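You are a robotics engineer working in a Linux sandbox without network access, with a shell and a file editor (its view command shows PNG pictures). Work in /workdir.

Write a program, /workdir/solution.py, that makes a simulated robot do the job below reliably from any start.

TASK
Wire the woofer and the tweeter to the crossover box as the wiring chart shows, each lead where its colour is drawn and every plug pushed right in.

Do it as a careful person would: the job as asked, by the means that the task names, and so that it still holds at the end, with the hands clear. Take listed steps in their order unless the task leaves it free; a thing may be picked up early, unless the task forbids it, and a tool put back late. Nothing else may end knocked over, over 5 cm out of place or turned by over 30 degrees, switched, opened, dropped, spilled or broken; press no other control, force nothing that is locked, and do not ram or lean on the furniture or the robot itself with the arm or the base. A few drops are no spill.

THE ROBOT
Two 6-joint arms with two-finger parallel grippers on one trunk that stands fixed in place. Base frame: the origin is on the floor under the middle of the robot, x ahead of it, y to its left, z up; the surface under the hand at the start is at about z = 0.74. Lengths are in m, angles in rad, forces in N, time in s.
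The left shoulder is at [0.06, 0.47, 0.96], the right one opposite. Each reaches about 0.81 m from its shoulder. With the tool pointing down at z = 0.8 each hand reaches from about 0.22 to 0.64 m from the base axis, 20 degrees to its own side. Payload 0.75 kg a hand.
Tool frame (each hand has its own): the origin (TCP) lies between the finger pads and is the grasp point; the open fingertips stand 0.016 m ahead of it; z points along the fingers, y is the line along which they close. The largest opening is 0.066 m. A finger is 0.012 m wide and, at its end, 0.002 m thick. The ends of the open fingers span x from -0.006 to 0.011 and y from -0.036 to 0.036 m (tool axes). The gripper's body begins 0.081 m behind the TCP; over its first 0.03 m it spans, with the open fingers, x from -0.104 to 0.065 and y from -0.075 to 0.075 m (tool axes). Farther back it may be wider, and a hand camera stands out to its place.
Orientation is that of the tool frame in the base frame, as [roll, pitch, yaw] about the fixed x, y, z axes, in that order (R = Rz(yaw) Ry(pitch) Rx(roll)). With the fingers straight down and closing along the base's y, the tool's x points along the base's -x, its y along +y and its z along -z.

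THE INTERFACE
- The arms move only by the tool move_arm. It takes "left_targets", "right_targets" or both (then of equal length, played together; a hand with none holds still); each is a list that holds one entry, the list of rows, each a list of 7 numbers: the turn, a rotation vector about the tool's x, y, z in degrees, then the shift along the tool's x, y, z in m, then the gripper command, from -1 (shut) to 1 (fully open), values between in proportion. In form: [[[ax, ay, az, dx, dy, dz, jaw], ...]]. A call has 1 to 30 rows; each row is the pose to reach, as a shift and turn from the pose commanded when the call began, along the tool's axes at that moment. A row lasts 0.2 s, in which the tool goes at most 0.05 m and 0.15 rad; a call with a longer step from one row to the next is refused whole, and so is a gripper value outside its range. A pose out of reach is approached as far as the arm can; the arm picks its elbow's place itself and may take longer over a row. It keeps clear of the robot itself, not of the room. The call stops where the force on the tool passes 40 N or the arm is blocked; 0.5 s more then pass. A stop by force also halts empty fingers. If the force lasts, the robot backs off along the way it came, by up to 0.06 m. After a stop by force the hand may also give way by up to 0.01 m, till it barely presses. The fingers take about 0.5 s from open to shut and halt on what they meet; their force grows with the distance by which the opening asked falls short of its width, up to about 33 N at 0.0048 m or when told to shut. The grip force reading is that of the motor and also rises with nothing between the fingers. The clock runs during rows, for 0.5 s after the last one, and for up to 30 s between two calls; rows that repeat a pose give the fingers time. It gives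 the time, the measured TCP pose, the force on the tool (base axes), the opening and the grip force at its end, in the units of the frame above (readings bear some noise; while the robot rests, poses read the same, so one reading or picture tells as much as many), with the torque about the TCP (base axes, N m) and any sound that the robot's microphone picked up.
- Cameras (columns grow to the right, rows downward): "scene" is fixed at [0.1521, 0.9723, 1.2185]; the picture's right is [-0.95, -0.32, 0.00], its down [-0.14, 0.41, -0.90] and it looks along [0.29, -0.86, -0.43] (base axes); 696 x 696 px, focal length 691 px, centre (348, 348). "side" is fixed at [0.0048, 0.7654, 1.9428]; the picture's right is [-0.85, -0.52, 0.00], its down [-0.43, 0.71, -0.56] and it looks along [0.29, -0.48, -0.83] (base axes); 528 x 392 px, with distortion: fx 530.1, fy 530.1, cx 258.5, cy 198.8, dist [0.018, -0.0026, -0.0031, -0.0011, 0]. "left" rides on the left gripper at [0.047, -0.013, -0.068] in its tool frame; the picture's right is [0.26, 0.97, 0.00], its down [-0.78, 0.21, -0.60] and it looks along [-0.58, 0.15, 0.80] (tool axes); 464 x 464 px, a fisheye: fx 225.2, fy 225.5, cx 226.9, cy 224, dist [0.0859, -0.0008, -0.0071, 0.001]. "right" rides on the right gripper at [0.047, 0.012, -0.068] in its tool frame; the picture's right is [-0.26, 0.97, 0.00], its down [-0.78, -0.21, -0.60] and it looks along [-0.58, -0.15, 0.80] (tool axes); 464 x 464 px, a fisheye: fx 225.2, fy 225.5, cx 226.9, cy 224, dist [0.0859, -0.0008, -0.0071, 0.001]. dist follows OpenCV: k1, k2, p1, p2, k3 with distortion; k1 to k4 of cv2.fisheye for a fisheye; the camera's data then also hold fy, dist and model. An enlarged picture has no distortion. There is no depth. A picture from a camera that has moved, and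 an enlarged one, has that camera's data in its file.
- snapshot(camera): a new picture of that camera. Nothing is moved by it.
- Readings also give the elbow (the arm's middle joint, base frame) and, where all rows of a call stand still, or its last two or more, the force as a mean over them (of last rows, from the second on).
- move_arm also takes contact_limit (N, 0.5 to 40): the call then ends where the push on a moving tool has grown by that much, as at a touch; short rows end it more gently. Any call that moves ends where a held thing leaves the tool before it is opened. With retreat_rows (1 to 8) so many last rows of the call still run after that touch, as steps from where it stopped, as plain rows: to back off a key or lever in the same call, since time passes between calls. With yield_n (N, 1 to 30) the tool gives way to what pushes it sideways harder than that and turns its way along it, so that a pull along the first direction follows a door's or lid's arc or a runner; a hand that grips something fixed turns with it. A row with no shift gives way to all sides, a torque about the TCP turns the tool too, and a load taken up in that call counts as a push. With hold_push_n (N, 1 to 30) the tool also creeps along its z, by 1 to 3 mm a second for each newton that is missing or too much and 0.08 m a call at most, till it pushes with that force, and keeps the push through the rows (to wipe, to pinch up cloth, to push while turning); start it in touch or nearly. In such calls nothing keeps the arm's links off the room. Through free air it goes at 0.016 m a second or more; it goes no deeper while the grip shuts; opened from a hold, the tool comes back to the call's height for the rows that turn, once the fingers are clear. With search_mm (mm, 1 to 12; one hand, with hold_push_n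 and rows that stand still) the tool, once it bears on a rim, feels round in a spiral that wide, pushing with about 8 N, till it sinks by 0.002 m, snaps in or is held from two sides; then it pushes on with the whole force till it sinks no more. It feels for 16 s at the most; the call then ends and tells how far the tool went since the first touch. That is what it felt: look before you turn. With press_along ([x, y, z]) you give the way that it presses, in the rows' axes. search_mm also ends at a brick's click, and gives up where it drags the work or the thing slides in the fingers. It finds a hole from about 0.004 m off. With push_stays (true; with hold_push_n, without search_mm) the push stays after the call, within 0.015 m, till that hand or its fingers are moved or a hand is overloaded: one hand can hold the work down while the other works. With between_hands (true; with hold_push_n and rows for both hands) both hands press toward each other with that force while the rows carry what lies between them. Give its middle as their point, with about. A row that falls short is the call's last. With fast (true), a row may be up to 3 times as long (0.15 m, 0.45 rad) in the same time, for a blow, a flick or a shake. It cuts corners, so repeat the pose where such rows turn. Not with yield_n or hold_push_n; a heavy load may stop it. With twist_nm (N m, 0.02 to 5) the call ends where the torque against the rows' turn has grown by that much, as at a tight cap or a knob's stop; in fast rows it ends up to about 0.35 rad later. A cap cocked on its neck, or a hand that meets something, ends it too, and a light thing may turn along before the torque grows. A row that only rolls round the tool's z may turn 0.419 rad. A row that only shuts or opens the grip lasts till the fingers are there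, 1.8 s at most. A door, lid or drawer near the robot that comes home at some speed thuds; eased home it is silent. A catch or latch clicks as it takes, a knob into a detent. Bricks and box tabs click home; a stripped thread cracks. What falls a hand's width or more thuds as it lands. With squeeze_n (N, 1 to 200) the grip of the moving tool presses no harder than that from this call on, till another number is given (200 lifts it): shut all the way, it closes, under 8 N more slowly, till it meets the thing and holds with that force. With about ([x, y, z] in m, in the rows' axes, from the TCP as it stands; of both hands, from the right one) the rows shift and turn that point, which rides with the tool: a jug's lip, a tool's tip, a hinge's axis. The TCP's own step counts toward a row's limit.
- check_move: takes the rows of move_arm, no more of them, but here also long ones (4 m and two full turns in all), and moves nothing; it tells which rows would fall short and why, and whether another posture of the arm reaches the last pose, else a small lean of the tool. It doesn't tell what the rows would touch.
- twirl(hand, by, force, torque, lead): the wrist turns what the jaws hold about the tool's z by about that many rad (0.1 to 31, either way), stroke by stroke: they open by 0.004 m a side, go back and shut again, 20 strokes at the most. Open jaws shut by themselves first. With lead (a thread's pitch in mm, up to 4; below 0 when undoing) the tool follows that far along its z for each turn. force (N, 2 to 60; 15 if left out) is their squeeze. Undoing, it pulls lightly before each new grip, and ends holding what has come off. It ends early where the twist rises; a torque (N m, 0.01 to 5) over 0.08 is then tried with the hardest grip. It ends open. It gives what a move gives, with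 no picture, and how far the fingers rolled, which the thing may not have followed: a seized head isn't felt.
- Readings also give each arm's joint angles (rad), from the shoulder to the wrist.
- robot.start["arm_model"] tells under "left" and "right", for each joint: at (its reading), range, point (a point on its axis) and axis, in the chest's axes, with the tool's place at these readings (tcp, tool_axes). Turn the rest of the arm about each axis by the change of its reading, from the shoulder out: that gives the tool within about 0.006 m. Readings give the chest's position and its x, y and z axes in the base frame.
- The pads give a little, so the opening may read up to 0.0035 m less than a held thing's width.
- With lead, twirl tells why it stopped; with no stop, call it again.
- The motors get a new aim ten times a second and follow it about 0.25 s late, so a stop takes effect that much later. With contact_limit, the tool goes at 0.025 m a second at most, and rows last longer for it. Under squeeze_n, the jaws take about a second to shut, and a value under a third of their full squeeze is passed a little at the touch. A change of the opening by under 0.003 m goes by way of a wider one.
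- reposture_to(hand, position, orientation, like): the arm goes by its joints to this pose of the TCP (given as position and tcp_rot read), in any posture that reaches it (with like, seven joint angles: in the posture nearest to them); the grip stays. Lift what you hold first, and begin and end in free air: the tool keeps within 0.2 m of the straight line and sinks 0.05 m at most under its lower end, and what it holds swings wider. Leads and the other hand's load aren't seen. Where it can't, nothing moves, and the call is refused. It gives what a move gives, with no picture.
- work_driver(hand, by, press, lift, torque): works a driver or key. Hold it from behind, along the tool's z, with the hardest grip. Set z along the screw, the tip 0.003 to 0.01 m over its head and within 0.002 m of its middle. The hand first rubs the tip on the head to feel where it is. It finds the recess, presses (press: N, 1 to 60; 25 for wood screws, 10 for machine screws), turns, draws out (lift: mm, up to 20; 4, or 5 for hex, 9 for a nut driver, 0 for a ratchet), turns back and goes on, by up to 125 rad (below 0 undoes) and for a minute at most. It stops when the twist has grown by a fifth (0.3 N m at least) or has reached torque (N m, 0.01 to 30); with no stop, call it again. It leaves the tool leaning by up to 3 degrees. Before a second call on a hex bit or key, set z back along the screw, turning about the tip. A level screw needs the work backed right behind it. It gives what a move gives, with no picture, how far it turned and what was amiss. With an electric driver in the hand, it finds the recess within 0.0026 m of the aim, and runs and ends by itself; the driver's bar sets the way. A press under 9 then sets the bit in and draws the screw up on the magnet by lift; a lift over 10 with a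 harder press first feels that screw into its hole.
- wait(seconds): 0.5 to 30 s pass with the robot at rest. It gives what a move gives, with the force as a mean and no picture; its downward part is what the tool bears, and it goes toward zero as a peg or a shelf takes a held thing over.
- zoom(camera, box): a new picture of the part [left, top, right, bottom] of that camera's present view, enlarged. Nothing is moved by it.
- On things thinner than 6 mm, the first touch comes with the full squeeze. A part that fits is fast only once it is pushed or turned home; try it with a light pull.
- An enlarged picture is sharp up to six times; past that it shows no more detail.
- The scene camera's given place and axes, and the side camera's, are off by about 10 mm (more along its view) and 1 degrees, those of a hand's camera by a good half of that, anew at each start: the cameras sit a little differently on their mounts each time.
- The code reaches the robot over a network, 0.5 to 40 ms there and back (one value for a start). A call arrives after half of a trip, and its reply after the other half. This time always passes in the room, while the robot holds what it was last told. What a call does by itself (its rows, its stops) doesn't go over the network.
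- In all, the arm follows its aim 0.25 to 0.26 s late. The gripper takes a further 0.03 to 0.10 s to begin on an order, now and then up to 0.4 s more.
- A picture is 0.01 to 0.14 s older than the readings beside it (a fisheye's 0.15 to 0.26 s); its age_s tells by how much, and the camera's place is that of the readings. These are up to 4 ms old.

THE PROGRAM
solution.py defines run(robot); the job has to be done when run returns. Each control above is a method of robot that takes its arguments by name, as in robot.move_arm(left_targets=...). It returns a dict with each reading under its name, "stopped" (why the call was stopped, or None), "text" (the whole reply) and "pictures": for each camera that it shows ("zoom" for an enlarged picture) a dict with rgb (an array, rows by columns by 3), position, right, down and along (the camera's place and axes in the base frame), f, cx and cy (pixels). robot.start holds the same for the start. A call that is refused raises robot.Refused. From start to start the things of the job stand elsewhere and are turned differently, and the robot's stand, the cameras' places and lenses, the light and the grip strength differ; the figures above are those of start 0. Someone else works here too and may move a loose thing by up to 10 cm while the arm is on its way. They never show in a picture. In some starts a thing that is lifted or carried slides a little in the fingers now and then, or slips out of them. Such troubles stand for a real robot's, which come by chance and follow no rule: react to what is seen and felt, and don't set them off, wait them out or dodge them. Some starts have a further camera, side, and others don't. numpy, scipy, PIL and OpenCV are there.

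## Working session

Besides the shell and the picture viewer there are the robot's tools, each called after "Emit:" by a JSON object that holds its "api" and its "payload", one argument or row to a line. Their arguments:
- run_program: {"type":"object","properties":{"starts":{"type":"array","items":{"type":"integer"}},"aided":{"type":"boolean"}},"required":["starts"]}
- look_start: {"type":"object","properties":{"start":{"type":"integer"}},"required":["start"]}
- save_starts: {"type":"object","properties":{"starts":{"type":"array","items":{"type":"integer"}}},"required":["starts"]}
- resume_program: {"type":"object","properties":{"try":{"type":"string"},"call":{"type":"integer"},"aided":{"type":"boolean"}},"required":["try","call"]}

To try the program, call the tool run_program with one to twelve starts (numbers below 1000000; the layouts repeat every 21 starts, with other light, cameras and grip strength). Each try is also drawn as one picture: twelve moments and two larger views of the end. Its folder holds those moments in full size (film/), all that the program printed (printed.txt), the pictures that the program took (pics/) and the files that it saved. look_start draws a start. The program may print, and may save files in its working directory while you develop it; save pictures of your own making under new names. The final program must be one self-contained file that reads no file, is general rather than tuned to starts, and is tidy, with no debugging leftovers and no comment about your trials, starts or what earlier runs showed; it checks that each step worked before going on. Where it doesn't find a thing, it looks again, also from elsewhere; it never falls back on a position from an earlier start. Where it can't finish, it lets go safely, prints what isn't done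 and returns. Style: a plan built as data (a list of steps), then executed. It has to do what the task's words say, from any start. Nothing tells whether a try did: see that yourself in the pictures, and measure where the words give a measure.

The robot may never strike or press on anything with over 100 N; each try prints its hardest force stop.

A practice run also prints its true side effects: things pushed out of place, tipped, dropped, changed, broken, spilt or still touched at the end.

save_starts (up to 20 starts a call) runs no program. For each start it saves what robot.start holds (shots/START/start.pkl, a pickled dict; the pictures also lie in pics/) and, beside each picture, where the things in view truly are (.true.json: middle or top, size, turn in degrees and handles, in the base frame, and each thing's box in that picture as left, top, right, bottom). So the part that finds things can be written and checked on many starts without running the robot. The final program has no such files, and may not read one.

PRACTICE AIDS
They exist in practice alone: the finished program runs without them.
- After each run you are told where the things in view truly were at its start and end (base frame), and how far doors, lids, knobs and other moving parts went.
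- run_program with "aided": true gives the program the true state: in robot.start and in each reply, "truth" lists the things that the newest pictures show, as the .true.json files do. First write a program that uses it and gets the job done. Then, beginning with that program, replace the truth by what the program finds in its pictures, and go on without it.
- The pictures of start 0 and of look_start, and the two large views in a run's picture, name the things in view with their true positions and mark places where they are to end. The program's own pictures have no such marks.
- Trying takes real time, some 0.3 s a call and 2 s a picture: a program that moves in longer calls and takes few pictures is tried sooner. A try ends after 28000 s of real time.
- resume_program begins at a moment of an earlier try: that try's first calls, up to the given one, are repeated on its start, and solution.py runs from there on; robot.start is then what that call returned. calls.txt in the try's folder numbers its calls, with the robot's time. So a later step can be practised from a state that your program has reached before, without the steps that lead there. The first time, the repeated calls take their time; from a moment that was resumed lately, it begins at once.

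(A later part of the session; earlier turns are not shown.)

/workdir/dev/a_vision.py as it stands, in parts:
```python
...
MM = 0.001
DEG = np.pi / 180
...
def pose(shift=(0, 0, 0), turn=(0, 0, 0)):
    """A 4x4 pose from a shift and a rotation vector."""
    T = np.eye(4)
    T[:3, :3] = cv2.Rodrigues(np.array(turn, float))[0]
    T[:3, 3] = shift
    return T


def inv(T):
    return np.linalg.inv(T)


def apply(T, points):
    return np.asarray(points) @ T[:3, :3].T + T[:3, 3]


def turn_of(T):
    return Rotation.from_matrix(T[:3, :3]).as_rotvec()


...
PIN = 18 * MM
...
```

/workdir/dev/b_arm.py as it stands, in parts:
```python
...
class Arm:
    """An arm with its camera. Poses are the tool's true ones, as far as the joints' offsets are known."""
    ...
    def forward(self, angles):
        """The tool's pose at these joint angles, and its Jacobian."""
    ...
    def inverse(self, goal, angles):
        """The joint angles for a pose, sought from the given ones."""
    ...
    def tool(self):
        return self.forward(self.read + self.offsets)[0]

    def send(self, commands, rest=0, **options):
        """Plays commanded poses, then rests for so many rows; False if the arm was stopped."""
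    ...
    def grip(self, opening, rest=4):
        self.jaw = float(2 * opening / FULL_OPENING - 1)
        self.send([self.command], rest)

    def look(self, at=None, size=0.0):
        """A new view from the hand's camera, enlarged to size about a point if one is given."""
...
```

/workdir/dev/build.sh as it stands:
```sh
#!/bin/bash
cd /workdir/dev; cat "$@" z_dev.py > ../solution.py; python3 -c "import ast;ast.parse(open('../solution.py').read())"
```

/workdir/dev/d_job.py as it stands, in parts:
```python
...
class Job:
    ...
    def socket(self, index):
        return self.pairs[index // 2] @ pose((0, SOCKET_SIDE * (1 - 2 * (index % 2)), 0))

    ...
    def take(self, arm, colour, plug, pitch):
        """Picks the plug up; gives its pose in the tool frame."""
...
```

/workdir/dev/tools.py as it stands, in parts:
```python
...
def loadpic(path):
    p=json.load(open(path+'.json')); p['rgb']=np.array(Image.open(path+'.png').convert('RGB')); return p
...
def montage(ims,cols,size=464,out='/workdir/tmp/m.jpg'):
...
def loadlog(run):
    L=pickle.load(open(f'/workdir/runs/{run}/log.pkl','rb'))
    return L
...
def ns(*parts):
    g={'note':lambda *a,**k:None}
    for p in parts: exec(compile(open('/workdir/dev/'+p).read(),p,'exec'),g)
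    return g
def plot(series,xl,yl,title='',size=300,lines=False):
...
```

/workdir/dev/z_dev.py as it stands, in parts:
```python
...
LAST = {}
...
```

View /workdir/tmp/m.jpg

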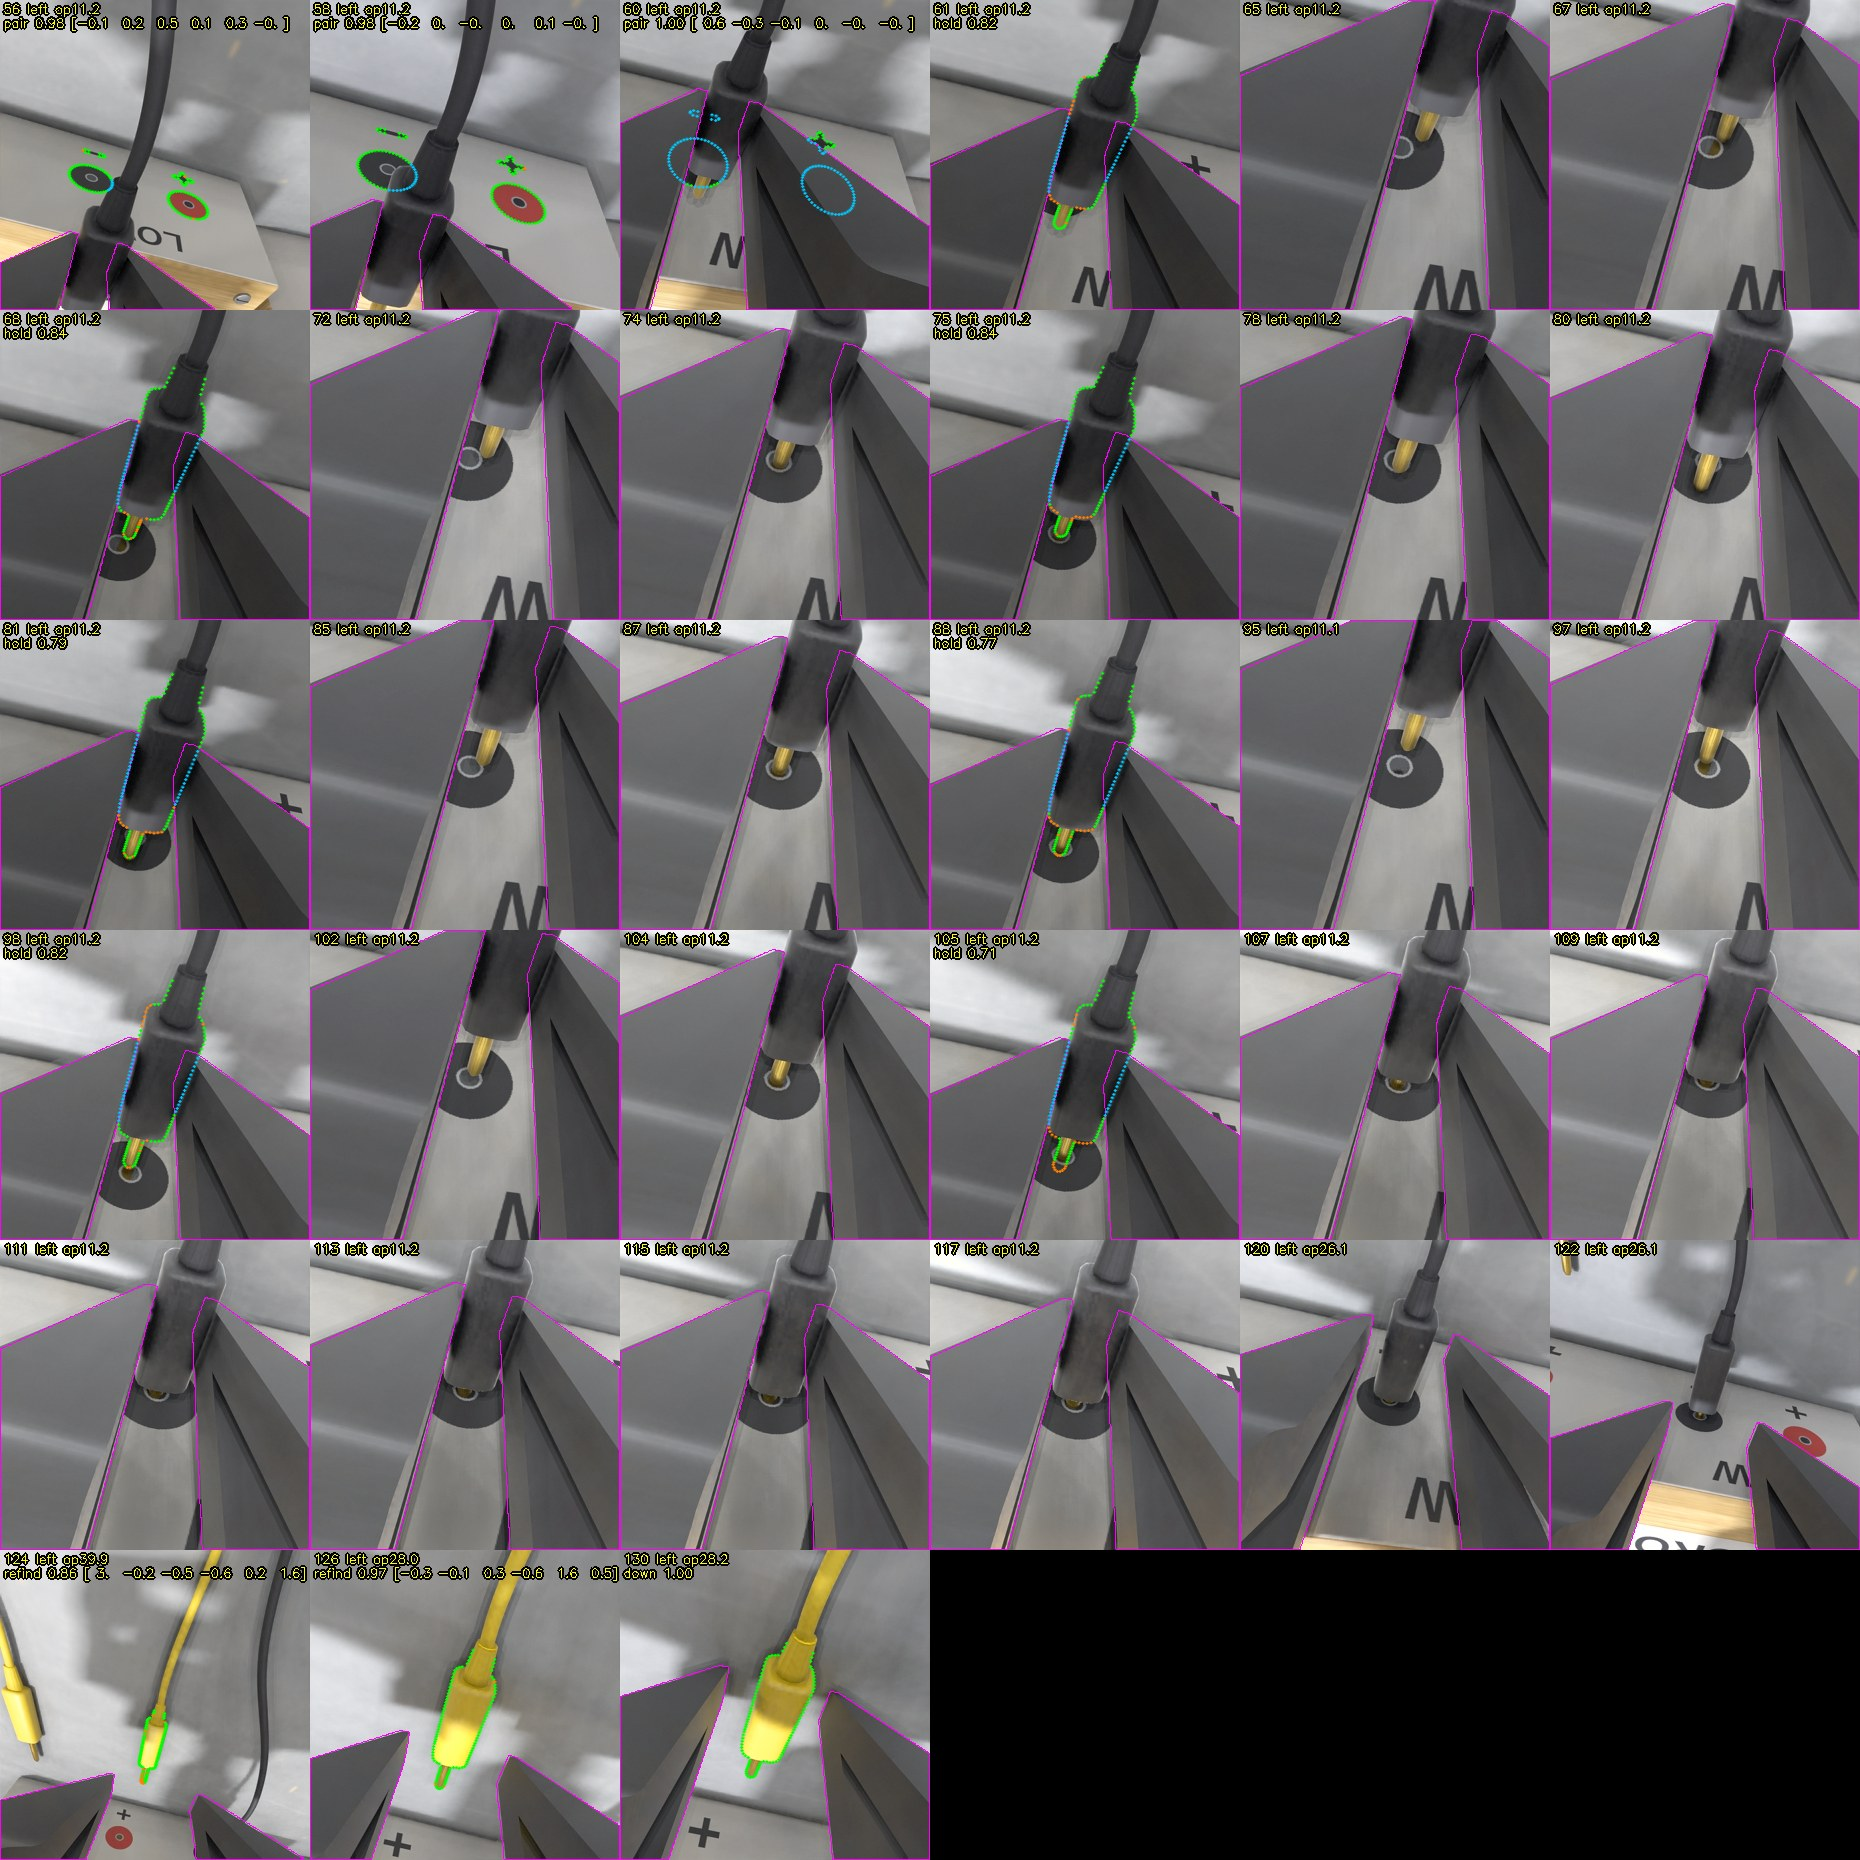

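```bash
cd /workdir/dev; cat > t13.py <<'E'
from tools import *
g=ns('a_vision.py'); globals().update(g)
L=loadlog(sys.argv[1])
print([np.round(p[:3,3]*1000,1) for p in [e for e in L if e['kind']=='pairs'][0]['pairs']])
for e in L:
    if e['kind']=='look' and e['call']>int(sys.argv[2]):
        s=''
        for t in e['truth']:
            if 'crossover box' in t['name'] or ('plug' in t['name'] and t['centre'][2]>0.76): s+=f" | {t['name'][:6]} {t['centre']} {t['yaw']} {t['tilt']}"
        print(e['call'],np.round(e['tool'][:3,3]*1000,1),s)
E
python3 t13.py 009_start0 96 | cut -c1-220; python3 show.py 009 117,120,122,202,205,207,209 4 460
```

```text
[array([515.1, 362.2, 779. ]), array([493.4, 197.5, 779. ]), array([493.7,  69.6, 779. ]), array([ 517.8, -124.5,  779. ])]
97 [463.7 170.8 786.5]  | black  [0.47, 0.173, 0.776] -90.0 93 | crosso [0.573, 0.136, 0.782] -90.0 0
98 [463.7 170.8 786.5]  | black  [0.47, 0.173, 0.776] -90.0 93 | crosso [0.573, 0.136, 0.782] -90.0 0
102 [458.1 172.2 790.5]  | black  [0.465, 0.174, 0.78] -91.0 93 | crosso [0.573, 0.136, 0.782] -90.0 0
104 [468.4 171.5 789. ]  | black  [0.475, 0.174, 0.778] -90.0 93 | crosso [0.573, 0.136, 0.782] -90.0 0
105 [468.4 171.5 789. ]  | black  [0.475, 0.174, 0.778] -90.0 93 | crosso [0.573, 0.136, 0.782] -90.0 0
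107 [474.6 171.8 790.1]  | black  [0.481, 0.174, 0.779] -90.0 91 | crosso [0.573, 0.136, 0.782] -90.0 0
109 [475.9 171.5 789.6]  | black  [0.482, 0.174, 0.779] -90.0 91 | crosso [0.573, 0.136, 0.782] -90.0 0
111 [476.4 171.4 789. ]  | black  [0.482, 0.173, 0.779] -90.0 93 | crosso [0.573, 0.136, 0.782] -90.0 0
113 [477.1 171.1 787.7]  | black  [0.482, 0.173, 0.778] -89.0 95 | crosso [0.573, 0.136, 0.782] -90.0 0
115 [479.1 170.5 787.6]  | black  [0.484, 0.172, 0.778] -89.0 95 | crosso [0.575, 0.135, 0.782] -90.0 0
117 [481.5 169.6 787.5]  | black  [0.486, 0.171, 0.778] -89.0 95 | crosso [0.577, 0.134, 0.782] -90.0 0
120 [480.1 172.4 787.3]  | black  [0.486, 0.172, 0.78] -90.0 90 | crosso [0.577, 0.134, 0.782] -90.0 0
122 [475.2 170.8 836.6]  | black  [0.486, 0.172, 0.78] -90.0 90 | crosso [0.577, 0.134, 0.782] -90.0 0
124 [426.6 101.8 814.8]  | black  [0.486, 0.172, 0.78] -90.0 90 | crosso [0.577, 0.134, 0.782] -90.0 0
126 [432.4  98.3 779.5]  | black  [0.486, 0.172, 0.78] -90.0 90 | crosso [0.577, 0.134, 0.782] -90.0 0
130 [430.1  98.7 758.2]  | black  [0.486, 0.172, 0.78] -90.0 90 | crosso [0.577, 0.134, 0.782] -90.0 0
133 [429.4  98.2 808.1]  | black  [0.486, 0.172, 0.78] -90.0 90 | yellow [0.44, 0.101, 0.797] -85.0 90 | crosso [0.577, 0.134, 0.782] -90.0 0
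135 [463.2  96.1 873.8]  | black  [0.486, 0.172, 0.78] -90.0 90 | yellow [0.474, 0.098, 0.862] -90.0 91 | crosso [0.577, 0.134, 0.782] -90.0 0
137 [465.5  93.9 858.3]  | black  [0.486, 0.172, 0.78] -90.0 90 | yellow [0.476, 0.096, 0.847] -90.0 91 | crosso [0.577, 0.134, 0.782] -90.0 0
139 [454.7  92.  812.3]  | black  [0.486, 0.172, 0.78] -90.0 90 | yellow [0.466, 0.095, 0.801] -90.0 91 | crosso [0.577, 0.134, 0.782] -90.0 0
140 [454.7  92.  812.3]  | black  [0.486, 0.172, 0.78] -90.0 90 | yellow [0.466, 0.095, 0.801] -90.0 91 | crosso [0.577, 0.134, 0.782] -90.0 0
143 [457.6  98.5 791.1]  | black  [0.486, 0.172, 0.78] -90.0 90 | yellow [0.469, 0.101, 0.78] -90.0 91 | crosso [0.577, 0.134, 0.782] -90.0 0
145 [462.9  97.9 787.5]  | black  [0.486, 0.172, 0.78] -90.0 90 | yellow [0.474, 0.1, 0.776] -89.0 91 | crosso [0.577, 0.134, 0.782] -90.0 0
146 [462.9  97.9 787.5]  | black  [0.486, 0.172, 0.78] -90.0 90 | yellow [0.474, 0.1, 0.776] -89.0 91 | crosso [0.577, 0.134, 0.782] -90.0 0
154 [459.8  94.2 793.7]  | black  [0.486, 0.172, 0.78] -90.0 90 | yellow [0.471, 0.096, 0.782] -91.0 92 | crosso [0.577, 0.134, 0.782] -90.0 0
156 [466.7  94.6 790.8]  | black  [0.486, 0.172, 0.78] -90.0 90 | yellow [0.477, 0.097, 0.779] -91.0 91 | crosso [0.577, 0.134, 0.782] -90.0 0
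157 [466.7  94.6 790.8]  | black  [0.486, 0.172, 0.78] -90.0 90 | yellow [0.477, 0.097, 0.779] -91.0 91 | crosso [0.577, 0.134, 0.782] -90.0 0
163 [458.3  93.2 793.5]  | black  [0.486, 0.172, 0.78] -90.0 90 | yellow [0.469, 0.095, 0.782] -91.0 91 | crosso [0.577, 0.134, 0.782] -90.0 0
165 [466.6  94.2 791.3]  | black  [0.486, 0.172, 0.78] -90.0 90 | yellow [0.477, 0.096, 0.78] -91.0 91 | crosso [0.577, 0.134, 0.782] -90.0 0
166 [466.6  94.2 791.3]  | black  [0.486, 0.172, 0.78] -90.0 90 | yellow [0.477, 0.096, 0.78] -91.0 91 | crosso [0.577, 0.134, 0.782] -90.0 0
173 [456.8  95.9 790.3]  | black  [0.486, 0.172, 0.78] -90.0 90 | yellow [0.467, 0.098, 0.779] -91.0 91 | crosso [0.577, 0.134, 0.782] -90.0 0
175 [463.3  95.4 788.3]  | black  [0.486, 0.172, 0.78] -90.0 90 | yellow [0.474, 0.098, 0.777] -90.0 90 | crosso [0.577, 0.134, 0.782] -90.0 0
176 [463.3  95.4 788.3]  | black  [0.486, 0.172, 0.78] -90.0 90 | yellow [0.474, 0.098, 0.777] -90.0 90 | crosso [0.577, 0.134, 0.782] -90.0 0
181 [457.5  93.9 789.4]  | black  [0.486, 0.172, 0.78] -90.0 90 | yellow [0.468, 0.096, 0.778] -91.0 91 | crosso [0.577, 0.134, 0.782] -90.0 0
183 [463.6  93.  787.4]  | black  [0.486, 0.172, 0.78] -90.0 90 | yellow [0.474, 0.095, 0.776] -90.0 91 | crosso [0.577, 0.134, 0.782] -90.0 0
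184 [463.6  93.  787.4]  | black  [0.486, 0.172, 0.78] -90.0 90 | yellow [0.474, 0.095, 0.776] -90.0 91 | crosso [0.577, 0.134, 0.782] -90.0 0
188 [458.1  93.8 791.4]  | black  [0.486, 0.172, 0.78] -90.0 90 | yellow [0.468, 0.096, 0.78] -91.0 92 | crosso [0.577, 0.134, 0.782] -90.0 0
190 [464.7  93.2 789.5]  | black  [0.486, 0.172, 0.78] -90.0 90 | yellow [0.475, 0.096, 0.778] -90.0 91 | crosso [0.577, 0.134, 0.782] -90.0 0
191 [464.7  93.2 789.5]  | black  [0.486, 0.172, 0.78] -90.0 90 | yellow [0.475, 0.096, 0.778] -90.0 91 | crosso [0.577, 0.134, 0.782] -90.0 0
193 [469.7  93.3 788.2]  | black  [0.486, 0.172, 0.78] -90.0 90 | yellow [0.48, 0.095, 0.777] -89.0 95 | crosso [0.577, 0.134, 0.782] -90.0 0
195 [473.3  93.5 787.8]  | black  [0.486, 0.172, 0.78] -90.0 90 | yellow [0.483, 0.096, 0.777] -89.0 96 | crosso [0.577, 0.134, 0.782] -90.0 0
197 [474.8  93.2 788.1]  | black  [0.486, 0.172, 0.78] -90.0 90 | yellow [0.485, 0.096, 0.777] -89.0 96 | crosso [0.577, 0.134, 0.782] -90.0 0
199 [475.1  92.9 787.8]  | black  [0.486, 0.172, 0.78] -90.0 90 | yellow [0.485, 0.095, 0.777] -89.0 96 | crosso [0.577, 0.134, 0.782] -90.0 0
201 [476.7  91.7 787.1]  | black  [0.487, 0.171, 0.78] -90.0 90 | yellow [0.486, 0.094, 0.777] -89.0 97 | crosso [0.578, 0.133, 0.782] -90.0 0
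203 [478.6  91.  786.8]  | black  [0.488, 0.17, 0.78] -89.0 90 | yellow [0.488, 0.093, 0.777] -89.0 97 | crosso [0.58, 0.133, 0.782] -89.0 0
206 [481.5  93.8 789.9]  | black  [0.488, 0.17, 0.78] -89.0 90 | yellow [0.488, 0.094, 0.78] -89.0 90 | crosso [0.58, 0.133, 0.782] -89.0 0
208 [475.2  92.4 838.6]  | black  [0.488, 0.17, 0.78] -89.0 90 | yellow [0.488, 0.094, 0.78] -89.0 90 | crosso [0.58, 0.133, 0.782] -89.0 0
3 pictures
```

```bash
cd /workdir/dev; python3 show.py 009 107,111,115,117,120,122,195,199,203,206,208 4 460; ls ../start0/pics ../runs/009_start0/film; python3 -c "
from tools import *
L=loadlog('009_start0')
for e in L:
    if e['kind']=='send' and 105<e['call']<120: print(e['call'], e['reply']['text'][:900]) if e['call'] in (114,) else print(e['call'], e['reply']['left_tcp_rot'], e['reply']['left_torque'], e['reply']['left_wrist_force'], e['reply'].keys() if e['call']==106 else '')
"
```

```text
11 pictures
../runs/009_start0/film:
00_0s.png
01_22s.png
02_39s.png
03_59s.png
04_79s.png
05_92s.png
06_112s.png
07_126s.png
08_149s.png
09_177s.png
10_196s.png
11_219s.png

../start0/pics:
000_left.json
000_left.png
000_right.json
000_right.png
000_scene.json
000_scene.png
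000_side.json
000_side.png
106 [-3.138, 0.149, 3.109] [-0.04, -0.2, 0.02] [-7.4, 5.4, 3.9] dict_keys(['stopped', 'text', 't', 'left_position', 'left_tcp_rot', 'left_wrist_force', 'left_mean force', 'left_torque', 'left_grip_width', 'left_finger_force', 'left_joint angles', 'left_elbow', 'right_position', 'right_tcp_rot', 'right_wrist_force', 'right_mean force', 'right_torque', 'right_grip_width', 'right_finger_force', 'right_joint angles', 'right_elbow', "left joints allow a turn about the tool's z of", 'chest position', 'chest axes'])
108 [-3.14, 0.141, 3.11] [-0.01, -0.15, 0.1] [-12.4, 7.1, 6.3] 
110 [3.142, 0.134, 3.11] [-0.03, -0.1, 0.11] [-15.5, 8.2, 7.8] 
112 [3.138, 0.129, 3.11] [-0.01, -0.06, 0.15] [-21.3, 12.2, 10.7] 
114 t: 145.1
left_position: [0.4834, 0.167, 0.7885]
left_tcp_rot: [3.136, 0.127, 3.114]
left_wrist_force: [-25.8, 12.8, 11.8]
left_mean force: [-26.01, 13.27, 11.4]
left_torque: [0.1, -0.93, 0.3]
left_grip_width: 0.0112
left_finger_force: 32.8
left_joint angles: [0.651, 0.731, 0.0, 1.389, -0.096, 0.923, 0.677]
left_elbow: [0.2539, 0.3243, 1.143]
right_position: [0.325, -0.4373, 0.974]
right_tcp_rot: [3.1, 0.202, 3.129]
right_wrist_force: [0.9, -0.3, -0.4]
right_mean force: [0.53, 0.07, -0.03]
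right_torque: [0.0, 0.02, -0.02]
right_grip_width: 0.066
right_finger_force: 0.0
right_joint angles: [0.11, -0.393, 0.0, 2.271, 0.019, 1.059, 0.11]
right_elbow: [-0.0002, -0.4798, 1.2593]
left joints allow a turn about the tool's z of: [3.665, -2.269]
chest position: [-0.0006, 0.0002, 0.96]
chest axes: [[1.0, 0.0, 0.0007], [0.0, 1.0, -0.0001], [-0.0007, 0.0001, 1.0]]
116 [3.138, 0.127, 3.112] [0.02, 0.01, 0.2] [-22.7, 11.4, 11.3] 
118 [-3.133, 0.148, 3.112] [0.04, 0.26, 0.04] [6.1, -6.2, -2.2] 
119 [-3.139, 0.152, 3.109] [0.03, 0.1, -0.02] [4.1, -3.0, -2.3] 
```

View /workdir/start0/pics/000_scene.png

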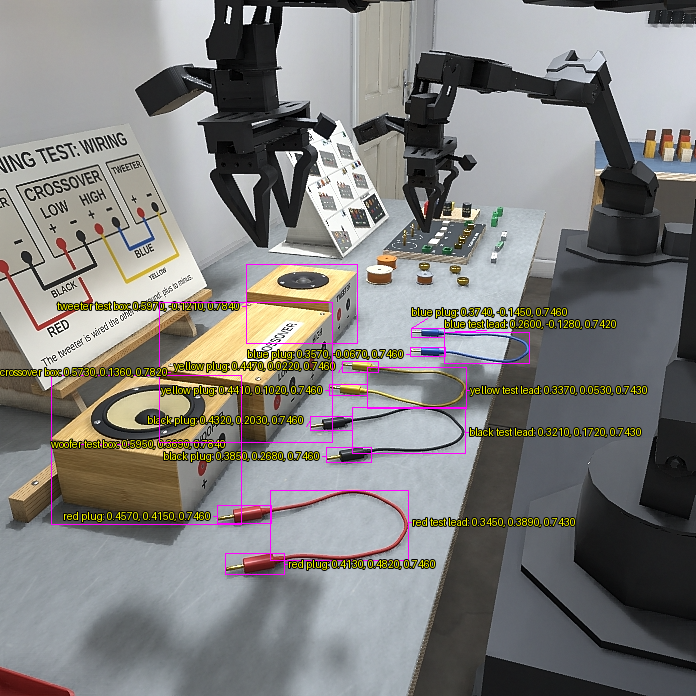

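View /workdir/tmp/m.jpg

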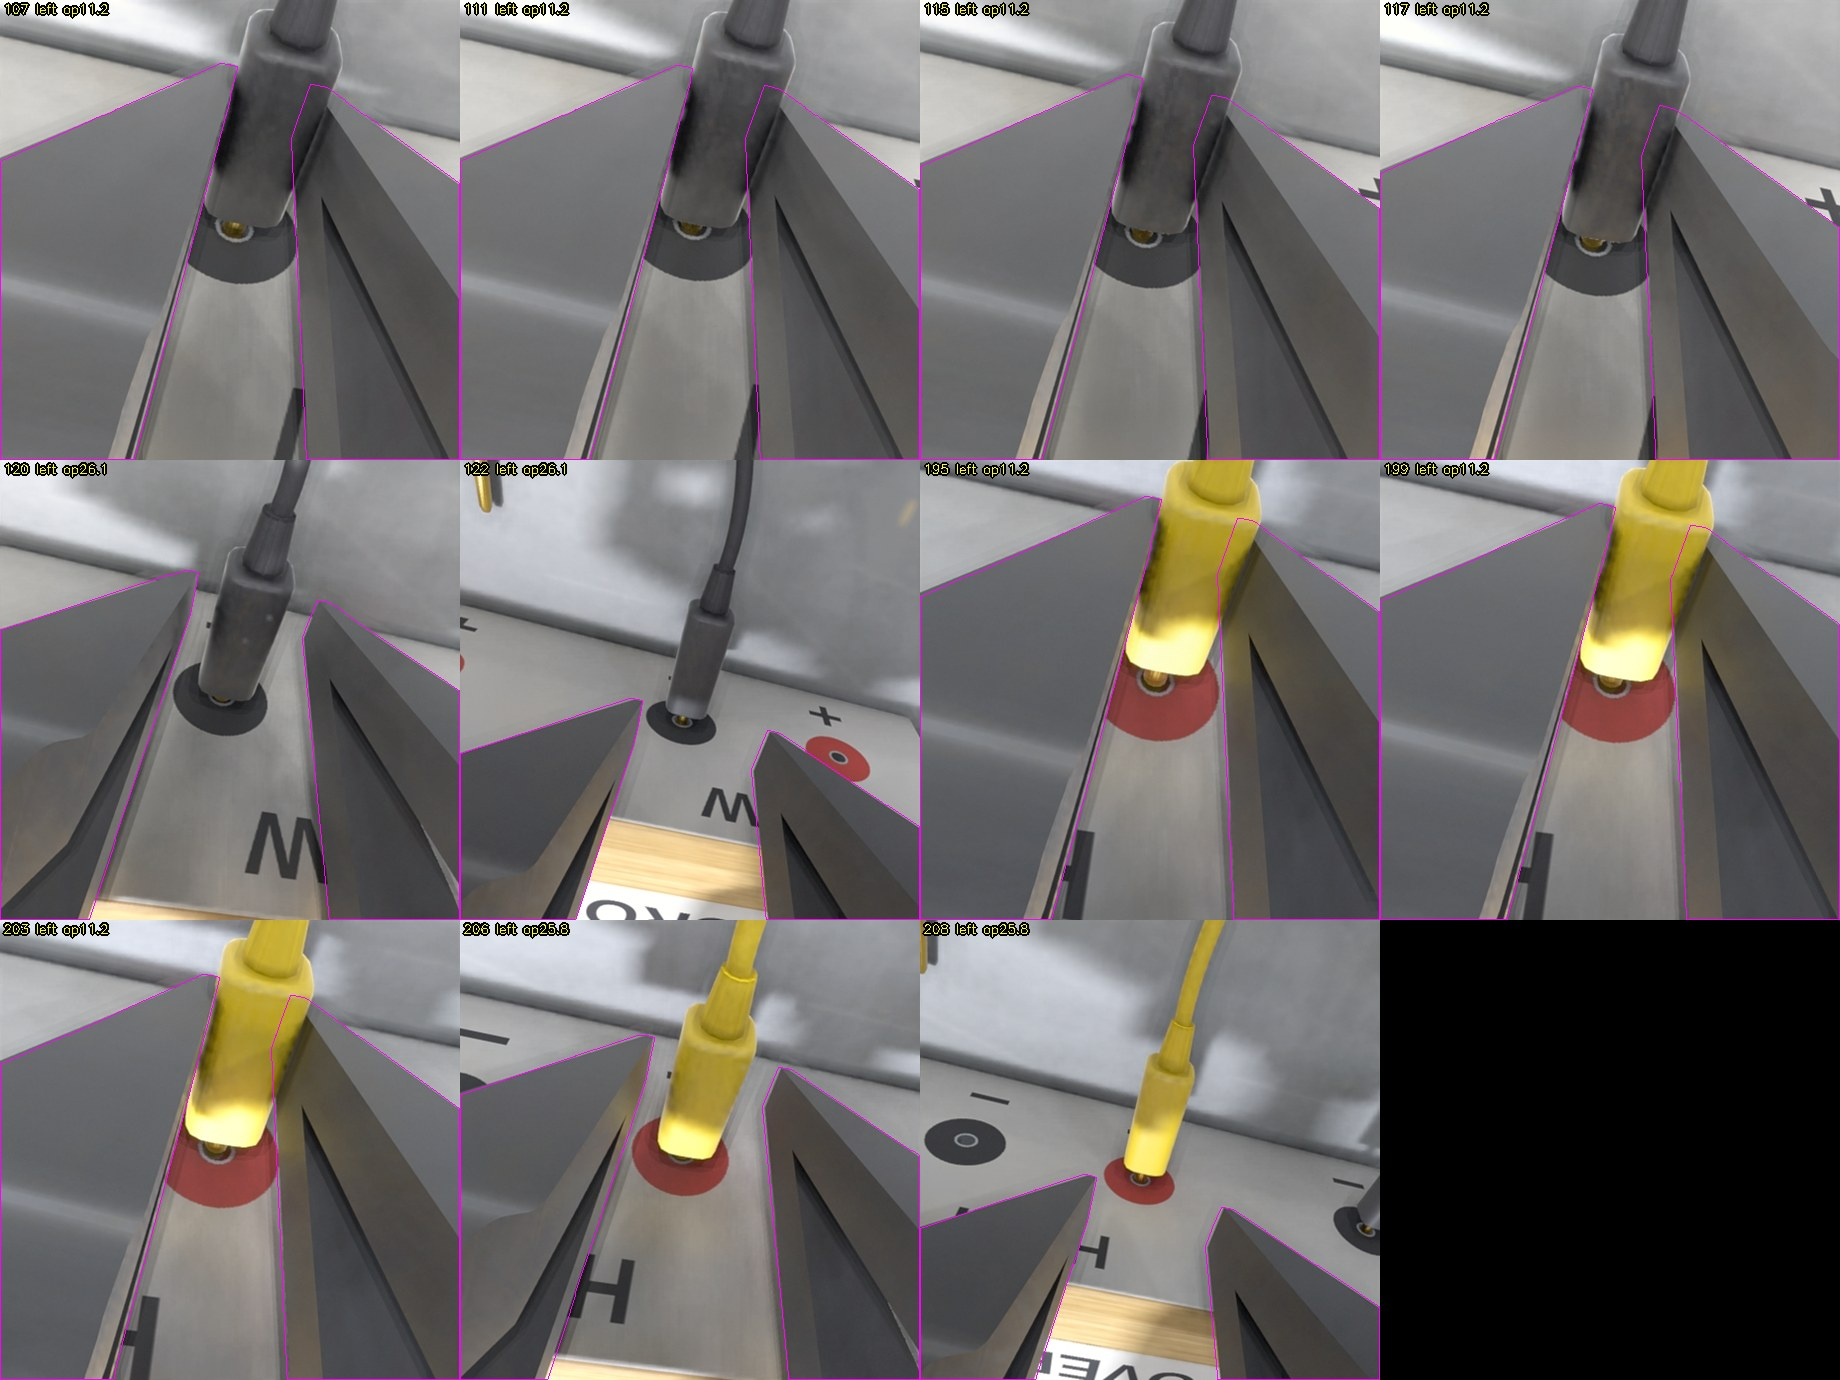

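View /workdir/runs/009_start0/film.png

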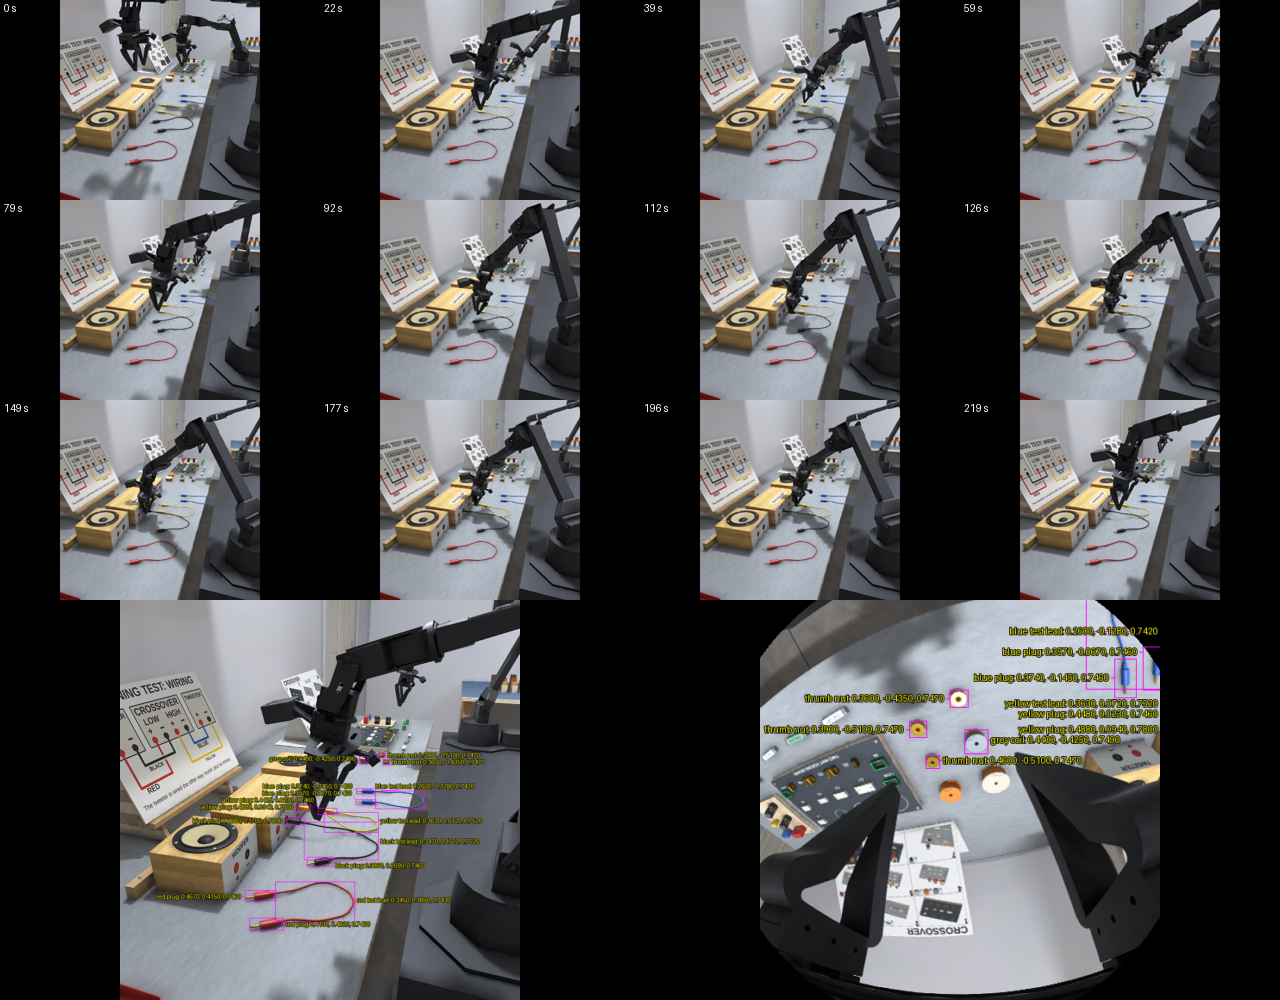

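```bash
cd /workdir/dev; cat > t14.py <<'E'
from tools import *
from types import SimpleNamespace as S
g=ns('a_vision.py','b_arm.py'); globals().update(g)
L=loadlog('009_start0')
st=dict(L[0]['start']); st['pictures']={s:loadpic(f'/workdir/start0/pics/000_{s}') for s in ('left','right')}
arm=Arm(S(start=st),'left')
X=[];Y=[]
for e in L:
    if e['kind']=='send' and e['side']=='left':
        r=e['reply']; q=e['read']; qc=arm.inverse(e['command'],q)
        T,J=arm.forward(q)
        w=np.r_[r.get('left_mean force',r['left_wrist_force']),r['left_torque']]
        tau=-J.T@w
        X.append(qc-q);Y.append(tau)
        if 100<e['call']<120 or 190<e['call']<206: print(e['call'],(qc-q)*1000,tau,w)
X=np.array(X);Y=np.array(Y)
for j in range(6):
    p=np.polyfit(X[:,j],Y[:,j],1); print(j,p,np.std(Y[:,j]-np.polyval(p,X[:,j])))
montage([plot([(X[:,j]*1000,Y[:,j])],(-50,50),(-8,8) if j<3 else (-3,3),f'j{j}') for j in range(6)],3,400)
E
python3 t14.py
```

```text
101 [ -0.33 -34.09  16.15   4.2  -13.83   0.34] [-0.21 -0.16  1.72  0.02  1.23  0.01] [ 4.94 -4.19 -2.51 -0.03  0.01 -0.02]
103 [-2.38  6.77 -1.6   6.65 -8.35 -6.78] [-0.06  0.48 -2.23 -0.12 -1.59 -0.03] [-7.65  5.44  3.75 -0.08 -0.14  0.01]
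106 [-2.04  9.19 -0.95  9.29 -8.05 -7.48] [-0.04  0.95 -2.04 -0.02 -1.65 -0.02] [-8.02  5.63  4.69 -0.04 -0.2   0.02]
108 [ -4.48  10.19  -3.88   5.06 -13.74  -8.19] [-0.42  1.18 -3.   -0.23 -2.46 -0.1 ] [-11.83   7.26   6.57  -0.01  -0.15   0.1 ]
110 [ -6.24  11.49  -8.38  -2.91 -16.79  -7.45] [-1.11  1.31 -3.95 -0.51 -3.2  -0.11] [-15.74   8.41   8.14  -0.03  -0.1    0.11]
112 [ -9.6   10.59 -11.17  -2.4  -25.97 -11.23] [-1.44  1.43 -5.75 -0.71 -4.58 -0.15] [-21.86  11.91  10.8   -0.01  -0.06   0.15]
114 [-12.02  10.12 -10.37  -1.42 -29.55 -18.03] [-1.96  1.68 -6.38 -0.52 -4.81 -0.29] [-26.01  13.27  11.4    0.1   -0.93   0.3 ]
116 [-13.35  10.72 -11.86  -3.54 -27.27 -16.  ] [-2.46  0.88 -6.81 -1.11 -5.26 -0.2 ] [-25.63  12.03  10.82   0.02   0.01   0.2 ]
118 [ -2.4  -37.66  18.51  -0.27 -10.09  -2.31] [-0.86  0.29  2.   -0.32  1.22 -0.04] [ 4.96 -5.65 -1.42  0.04  0.26  0.04]
119 [ -2.63 -34.35   7.65   9.23  -3.    -6.18] [-0.26 -0.02  1.65 -0.03  1.13  0.02] [ 4.95 -4.07 -1.96  0.03  0.1  -0.02]
192 [ -6.62   1.17  -2.27   5.19 -15.84 -13.02] [-1.11  0.09 -2.91 -0.56 -2.33 -0.12] [-10.44   6.58   4.1    0.16   0.08   0.16]
194 [ -7.76   0.48  -2.31   1.61 -17.92 -13.86] [-1.19  0.19 -3.66 -0.7  -2.78 -0.1 ] [-13.42   9.25   4.97  -0.12  -0.03   0.07]
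196 [-10.61   2.33  -4.59   3.23 -20.71 -16.55] [-1.29 -0.15 -4.26 -0.79 -3.2  -0.15] [-14.9   10.19   5.    -0.04   0.     0.14]
198 [-14.26   2.75  -5.37   2.32 -29.02 -21.35] [-1.87  0.35 -5.69 -1.06 -4.54 -0.23] [-21.23  14.32   8.09   0.    -0.06   0.24]
200 [-17.12   0.48  -2.85   0.62 -32.37 -22.91] [-2.3   0.19 -5.72 -1.19 -4.54 -0.2 ] [-21.7   13.83   7.84  -0.02  -0.02   0.2 ]
202 [-18.67   2.58  -7.99  -0.46 -27.83 -23.22] [-2.5   0.   -5.96 -1.3  -4.74 -0.18] [-22.3   13.9    7.86   0.02   0.12   0.19]
204 [ -5.04 -48.45  22.42  -1.84 -19.3   -5.91] [-1.41  0.03  1.27 -0.49  0.92 -0.08] [ 2.39 -5.75 -1.27  0.06  0.27  0.1 ]
205 [  0.01 -41.11  14.13   5.24  -6.24  -0.62] [-0.52 -0.16  1.38 -0.09  1.17 -0.02] [ 3.95 -4.8  -2.14 -0.04  0.01  0.01]
0 [101.4   -0.21] 0.33739806577026904
1 [25.98  0.5 ] 1.0261909245478829
2 [204.32  -1.34] 1.2661830933064182
3 [28.97 -0.31] 0.27461081199100124
4 [98.07  0.49] 1.381891639961536
5 [ 5.03 -0.01] 0.04877160806825669
```

```bash
cd /workdir/dev; cat > mkstate.py <<'E'
"""mkstate.py RUN CALL: writes s_state.py with what is needed to resume an experiment"""
from tools import *
import base64
g=ns('a_vision.py'); globals().update(g)
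L=loadlog(sys.argv[1]); call=int(sys.argv[2])
past=[e for e in L if e['call']<=call]
st={k:v for k,v in L[0]['start'].items() if k!='truth'}
lens={}
arms={}
for side in ('left','right'):
    lk=[e for e in past if e['kind']=='look' and e['side']==side]
    fe=[e for e in lk if e['pic'].get('model')=='fisheye'][0]
    lens[side]={k:v for k,v in fe['pic'].items() if k!='rgb'}
    sd=[e for e in past if e['kind']=='send' and e['side']==side][-1]
    go=[e for e in past if e['kind']=='go' and e['side']==side][-1]
    offs=[e for e in past if e['kind']=='pairs'][-1]['offsets'][side=='right']
    arms[side]=dict(mount=lk[-1]['mount'],offsets=offs,command=sd['command'],heading=go['heading'],friction=go['friction'],sag=go['lag']-go['heading']*go['friction'],reply=sd['reply'])
pairs=[e for e in past if e['kind']=='pairs'][-1]['pairs']
held=[e for e in past if e['kind']=='fit' and e['what']=='hold'][-1]['held']
S=dict(start=st,lens=lens,arms=arms,pairs=pairs,held=held)
open('s_state.py','w').write(f'''
import pickle, base64
STATE = pickle.loads(base64.b64decode("{base64.b64encode(pickle.dumps(S)).decode()}"))


def resumed(robot):
    start = dict(STATE["start"], pictures={{s: dict(l, rgb=np.full((464, 464, 3), 99, np.uint8)) for s, l in STATE["lens"].items()}})
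    robot.start = start
    job = Job(robot)
    for arm in job.arms:
        state = dict(STATE["arms"][arm.side])
        arm.take(state.pop("reply"))
        arm.__dict__.update(state)
    job.pairs = STATE["pairs"]
    return job
''')
E
python3 mkstate.py 009_start0 105
cat > x_exp3.py <<'E'


def run(robot):
    job = resumed(robot)
    arm, held, index = job.arms[0], STATE["held"], 3
    arm.jaw = -1.0

    def at(x, y=0, z=0):
        return job.socket(index) @ pose((x - PIN, y, z)) @ inv(held)

    def tip():
        return apply(inv(job.socket(index)) @ arm.tool @ held, (PIN, 0, 0)) / MM

    def report(what):
        arm.look(job.socket(index)[:3, 3], 0.07)
        truth = [(t["centre"], t["yaw"], t["tilt"]) for t in LAST["truth"] if "crossover box" in t["name"] or ("plug" in t["name"] and t["centre"][2] > 0.76)]
        print(what, tip(), turn_of(inv(job.socket(index)) @ arm.tool @ held) / DEG, arm.reply["left_mean force"], arm.reply["stopped"], truth)

    for k in range(12):
        arm.go(at(min(tip()[0] * MM + 3 * MM, 0.05)), pace=0.003)
        report(k)
        if np.linalg.norm(arm.reply["left_mean force"]) > 36:
            break
    arm.grip(26 * MM)
    report("open")
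E
./build.sh a_vision.py b_arm.py c_bench.py d_job.py s_state.py x_exp3.py
```

```text
(no output)
```

Emit:
{"api": "resume_program", "payload": {
  "try": "009_start0",
  "call": 105,
  "aided": true
}}

```text
start 0: the program ran to its end; ended at 158 s after 26 calls; force stops 0; side effects: lt filter is still touched; picture: runs/010_start0/film.png
truly, at the start (base frame, m): red test lead middle [0.345, 0.389, 0.743]; red plug middle [0.413, 0.482, 0.746], turned -56.0 degrees; red plug middle [0.457, 0.415, 0.746], turned -56.0 degrees; black test lead middle [0.321, 0.172, 0.743]; black plug middle [0.385, 0.268, 0.746], turned -54.0 degrees; black plug middle [0.432, 0.203, 0.746], turned -54.0 degrees; yellow test lead middle [0.337, 0.053, 0.743]; yellow plug middle [0.441, 0.102, 0.746], turned -85.0 degrees; yellow plug middle [0.447, 0.022, 0.746], turned -85.0 degrees; blue test lead middle [0.26, -0.128, 0.742]; blue plug middle [0.357, -0.067, 0.746], turned -78.0 degrees; blue plug middle [0.374, -0.145, 0.746], turned -78.0 degrees; tweeter test box middle [0.597, -0.121, 0.784], turned -89.0 degrees; woofer test box middle [0.595, 0.369, 0.784], turned -86.0 degrees; crossover box middle [0.573, 0.136, 0.782], turned -90.0 degrees
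truly, at the end (base frame, m): red test lead middle [0.345, 0.389, 0.743]; red plug middle [0.413, 0.482, 0.746], turned -56.0 degrees; red plug middle [0.457, 0.415, 0.746], turned -56.0 degrees; black test lead middle [0.346, 0.162, 0.743]; black plug middle [0.386, 0.268, 0.746], turned -51.0 degrees; black plug middle [0.479, 0.182, 0.746], turned -66.0 degrees; yellow test lead middle [0.337, 0.052, 0.743]; yellow plug middle [0.441, 0.102, 0.746], turned -85.0 degrees; yellow plug middle [0.447, 0.022, 0.746], turned -85.0 degrees; blue test lead middle [0.26, -0.128, 0.742]; blue plug middle [0.357, -0.067, 0.746], turned -78.0 degrees; blue plug middle [0.374, -0.145, 0.746], turned -78.0 degrees; crossover box middle [0.591, 0.134, 0.782], turned -95.0 degrees; woofer test box middle [0.595, 0.369, 0.784], turned -86.0 degrees; thumb nut middle [0.36, -0.435, 0.747], turned -90.0 degrees; thumb nut middle [0.39, -0.51, 0.747], turned -90.0 degrees
0 [ 1.7 -0.6 -3.6] [0.4 0.8 0. ] [-12.56, 6.14, 3.45] None [([0.471, 0.173, 0.777], -90.0, 107), ([0.573, 0.136, 0.782], -90.0, 0)]
1 [ 1.9 -0.7 -3.6] [ 0.2  0.6 -0. ] [-4.51, -2.01, -0.92] None [([0.471, 0.173, 0.777], -90.0, 107), ([0.573, 0.136, 0.782], -90.0, 0)]
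2 [ 1.8 -0.6 -3.5] [ 0.2  0.6 -0.3] [-6.52, -1.73, -5.28] None [([0.471, 0.173, 0.777], -90.0, 107), ([0.573, 0.136, 0.782], -90.0, 0)]
3 [ 2.2 -0.5 -3.1] [0.  0.5 0.3] [-11.91, 0.94, -7.98] None [([0.471, 0.173, 0.777], -90.0, 108), ([0.574, 0.136, 0.782], -90.0, 0)]
4 [ 4.3  1.1 -1.6] [0.1 0.2 0.3] [-14.71, 4.09, -8.74] None [([0.474, 0.174, 0.778], -90.0, 108), ([0.575, 0.137, 0.782], -91.0, 0)]
5 [ 4.8  1.  -1.6] [ 0.2  0.2 -0. ] [-19.74, 6.17, -0.71] None [([0.474, 0.174, 0.778], -90.0, 108), ([0.576, 0.137, 0.782], -91.0, 0)]
6 [ 6.3  0.7 -3.1] [0.4 0.8 0.2] [-21.46, 8.23, -1.5] None [([0.475, 0.174, 0.777], -90.0, 110), ([0.576, 0.136, 0.782], -91.0, 0)]
7 [ 8.8  0.9 -2.6] [-0.   0.1 -0.2] [-8.92, -0.82, -8.21] None [([0.477, 0.174, 0.777], -90.0, 111), ([0.578, 0.136, 0.782], -92.0, 0)]
8 [15.9  1.9  1.2] [-0.1 -0.8 -0.2] [-16.47, 7.12, -4.83] None [([0.485, 0.176, 0.781], -90.0, 112), ([0.584, 0.136, 0.782], -94.0, 0)]
9 [20.5  1.2  2. ] [-0.1 -0.1  0.5] [-16.63, 8.45, -3.45] None [([0.489, 0.174, 0.782], -89.0, 111), ([0.588, 0.135, 0.782], -94.0, 0)]
10 [23.5  0.2  1.4] [ 0.  -0.   0.1] [-19.61, 9.97, -0.85] None [([0.492, 0.174, 0.782], -90.0, 112), ([0.591, 0.134, 0.782], -95.0, 0)]
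11 [24.9 -0.1 -1.3] [0.1 0.2 0. ] [-21.64, 10.89, -0.51] None [([0.493, 0.174, 0.779], -90.0, 117), ([0.591, 0.134, 0.782], -95.0, 0)]
open [34.9 -0.2  3.9] [-0.6 -1.1 -0.7] [-7.49, 4.28, -0.74] None [([0.591, 0.134, 0.782], -95.0, 0)]
```

```bash
cd /workdir/dev; python3 - <<'E'
s=open('x_exp3.py').read()
a=s.index("    for k in range(12)")
s=s[:a]+'''    arm.send([], 2)
    report("start")
    along = (arm.read_pose[:3, :3].T @ job.socket(index)[:3, 0]).tolist()
    along = (arm.tool[:3, :3].T @ job.socket(index)[:3, 0]).tolist()
    for push in (4, 7, 10, 13, 16, 20, 25, 30):
        arm.send([], 10, hold_push_n=push, press_along=along, yield_n=1)
        report(push)
        if push == 4: print(arm.reply["text"][:300], arm.reply["text"][-400:])
    arm.grip(26 * MM)
    report("open")
'''
s=s.replace('arm.reply["left_mean force"], arm','arm.reply.get("left_mean force", arm.reply["left_wrist_force"]), arm')
open('x_exp3.py','w').write(s)
E
./build.sh a_vision.py b_arm.py c_bench.py d_job.py s_state.py x_exp3.py
```

```text
(no output)
```

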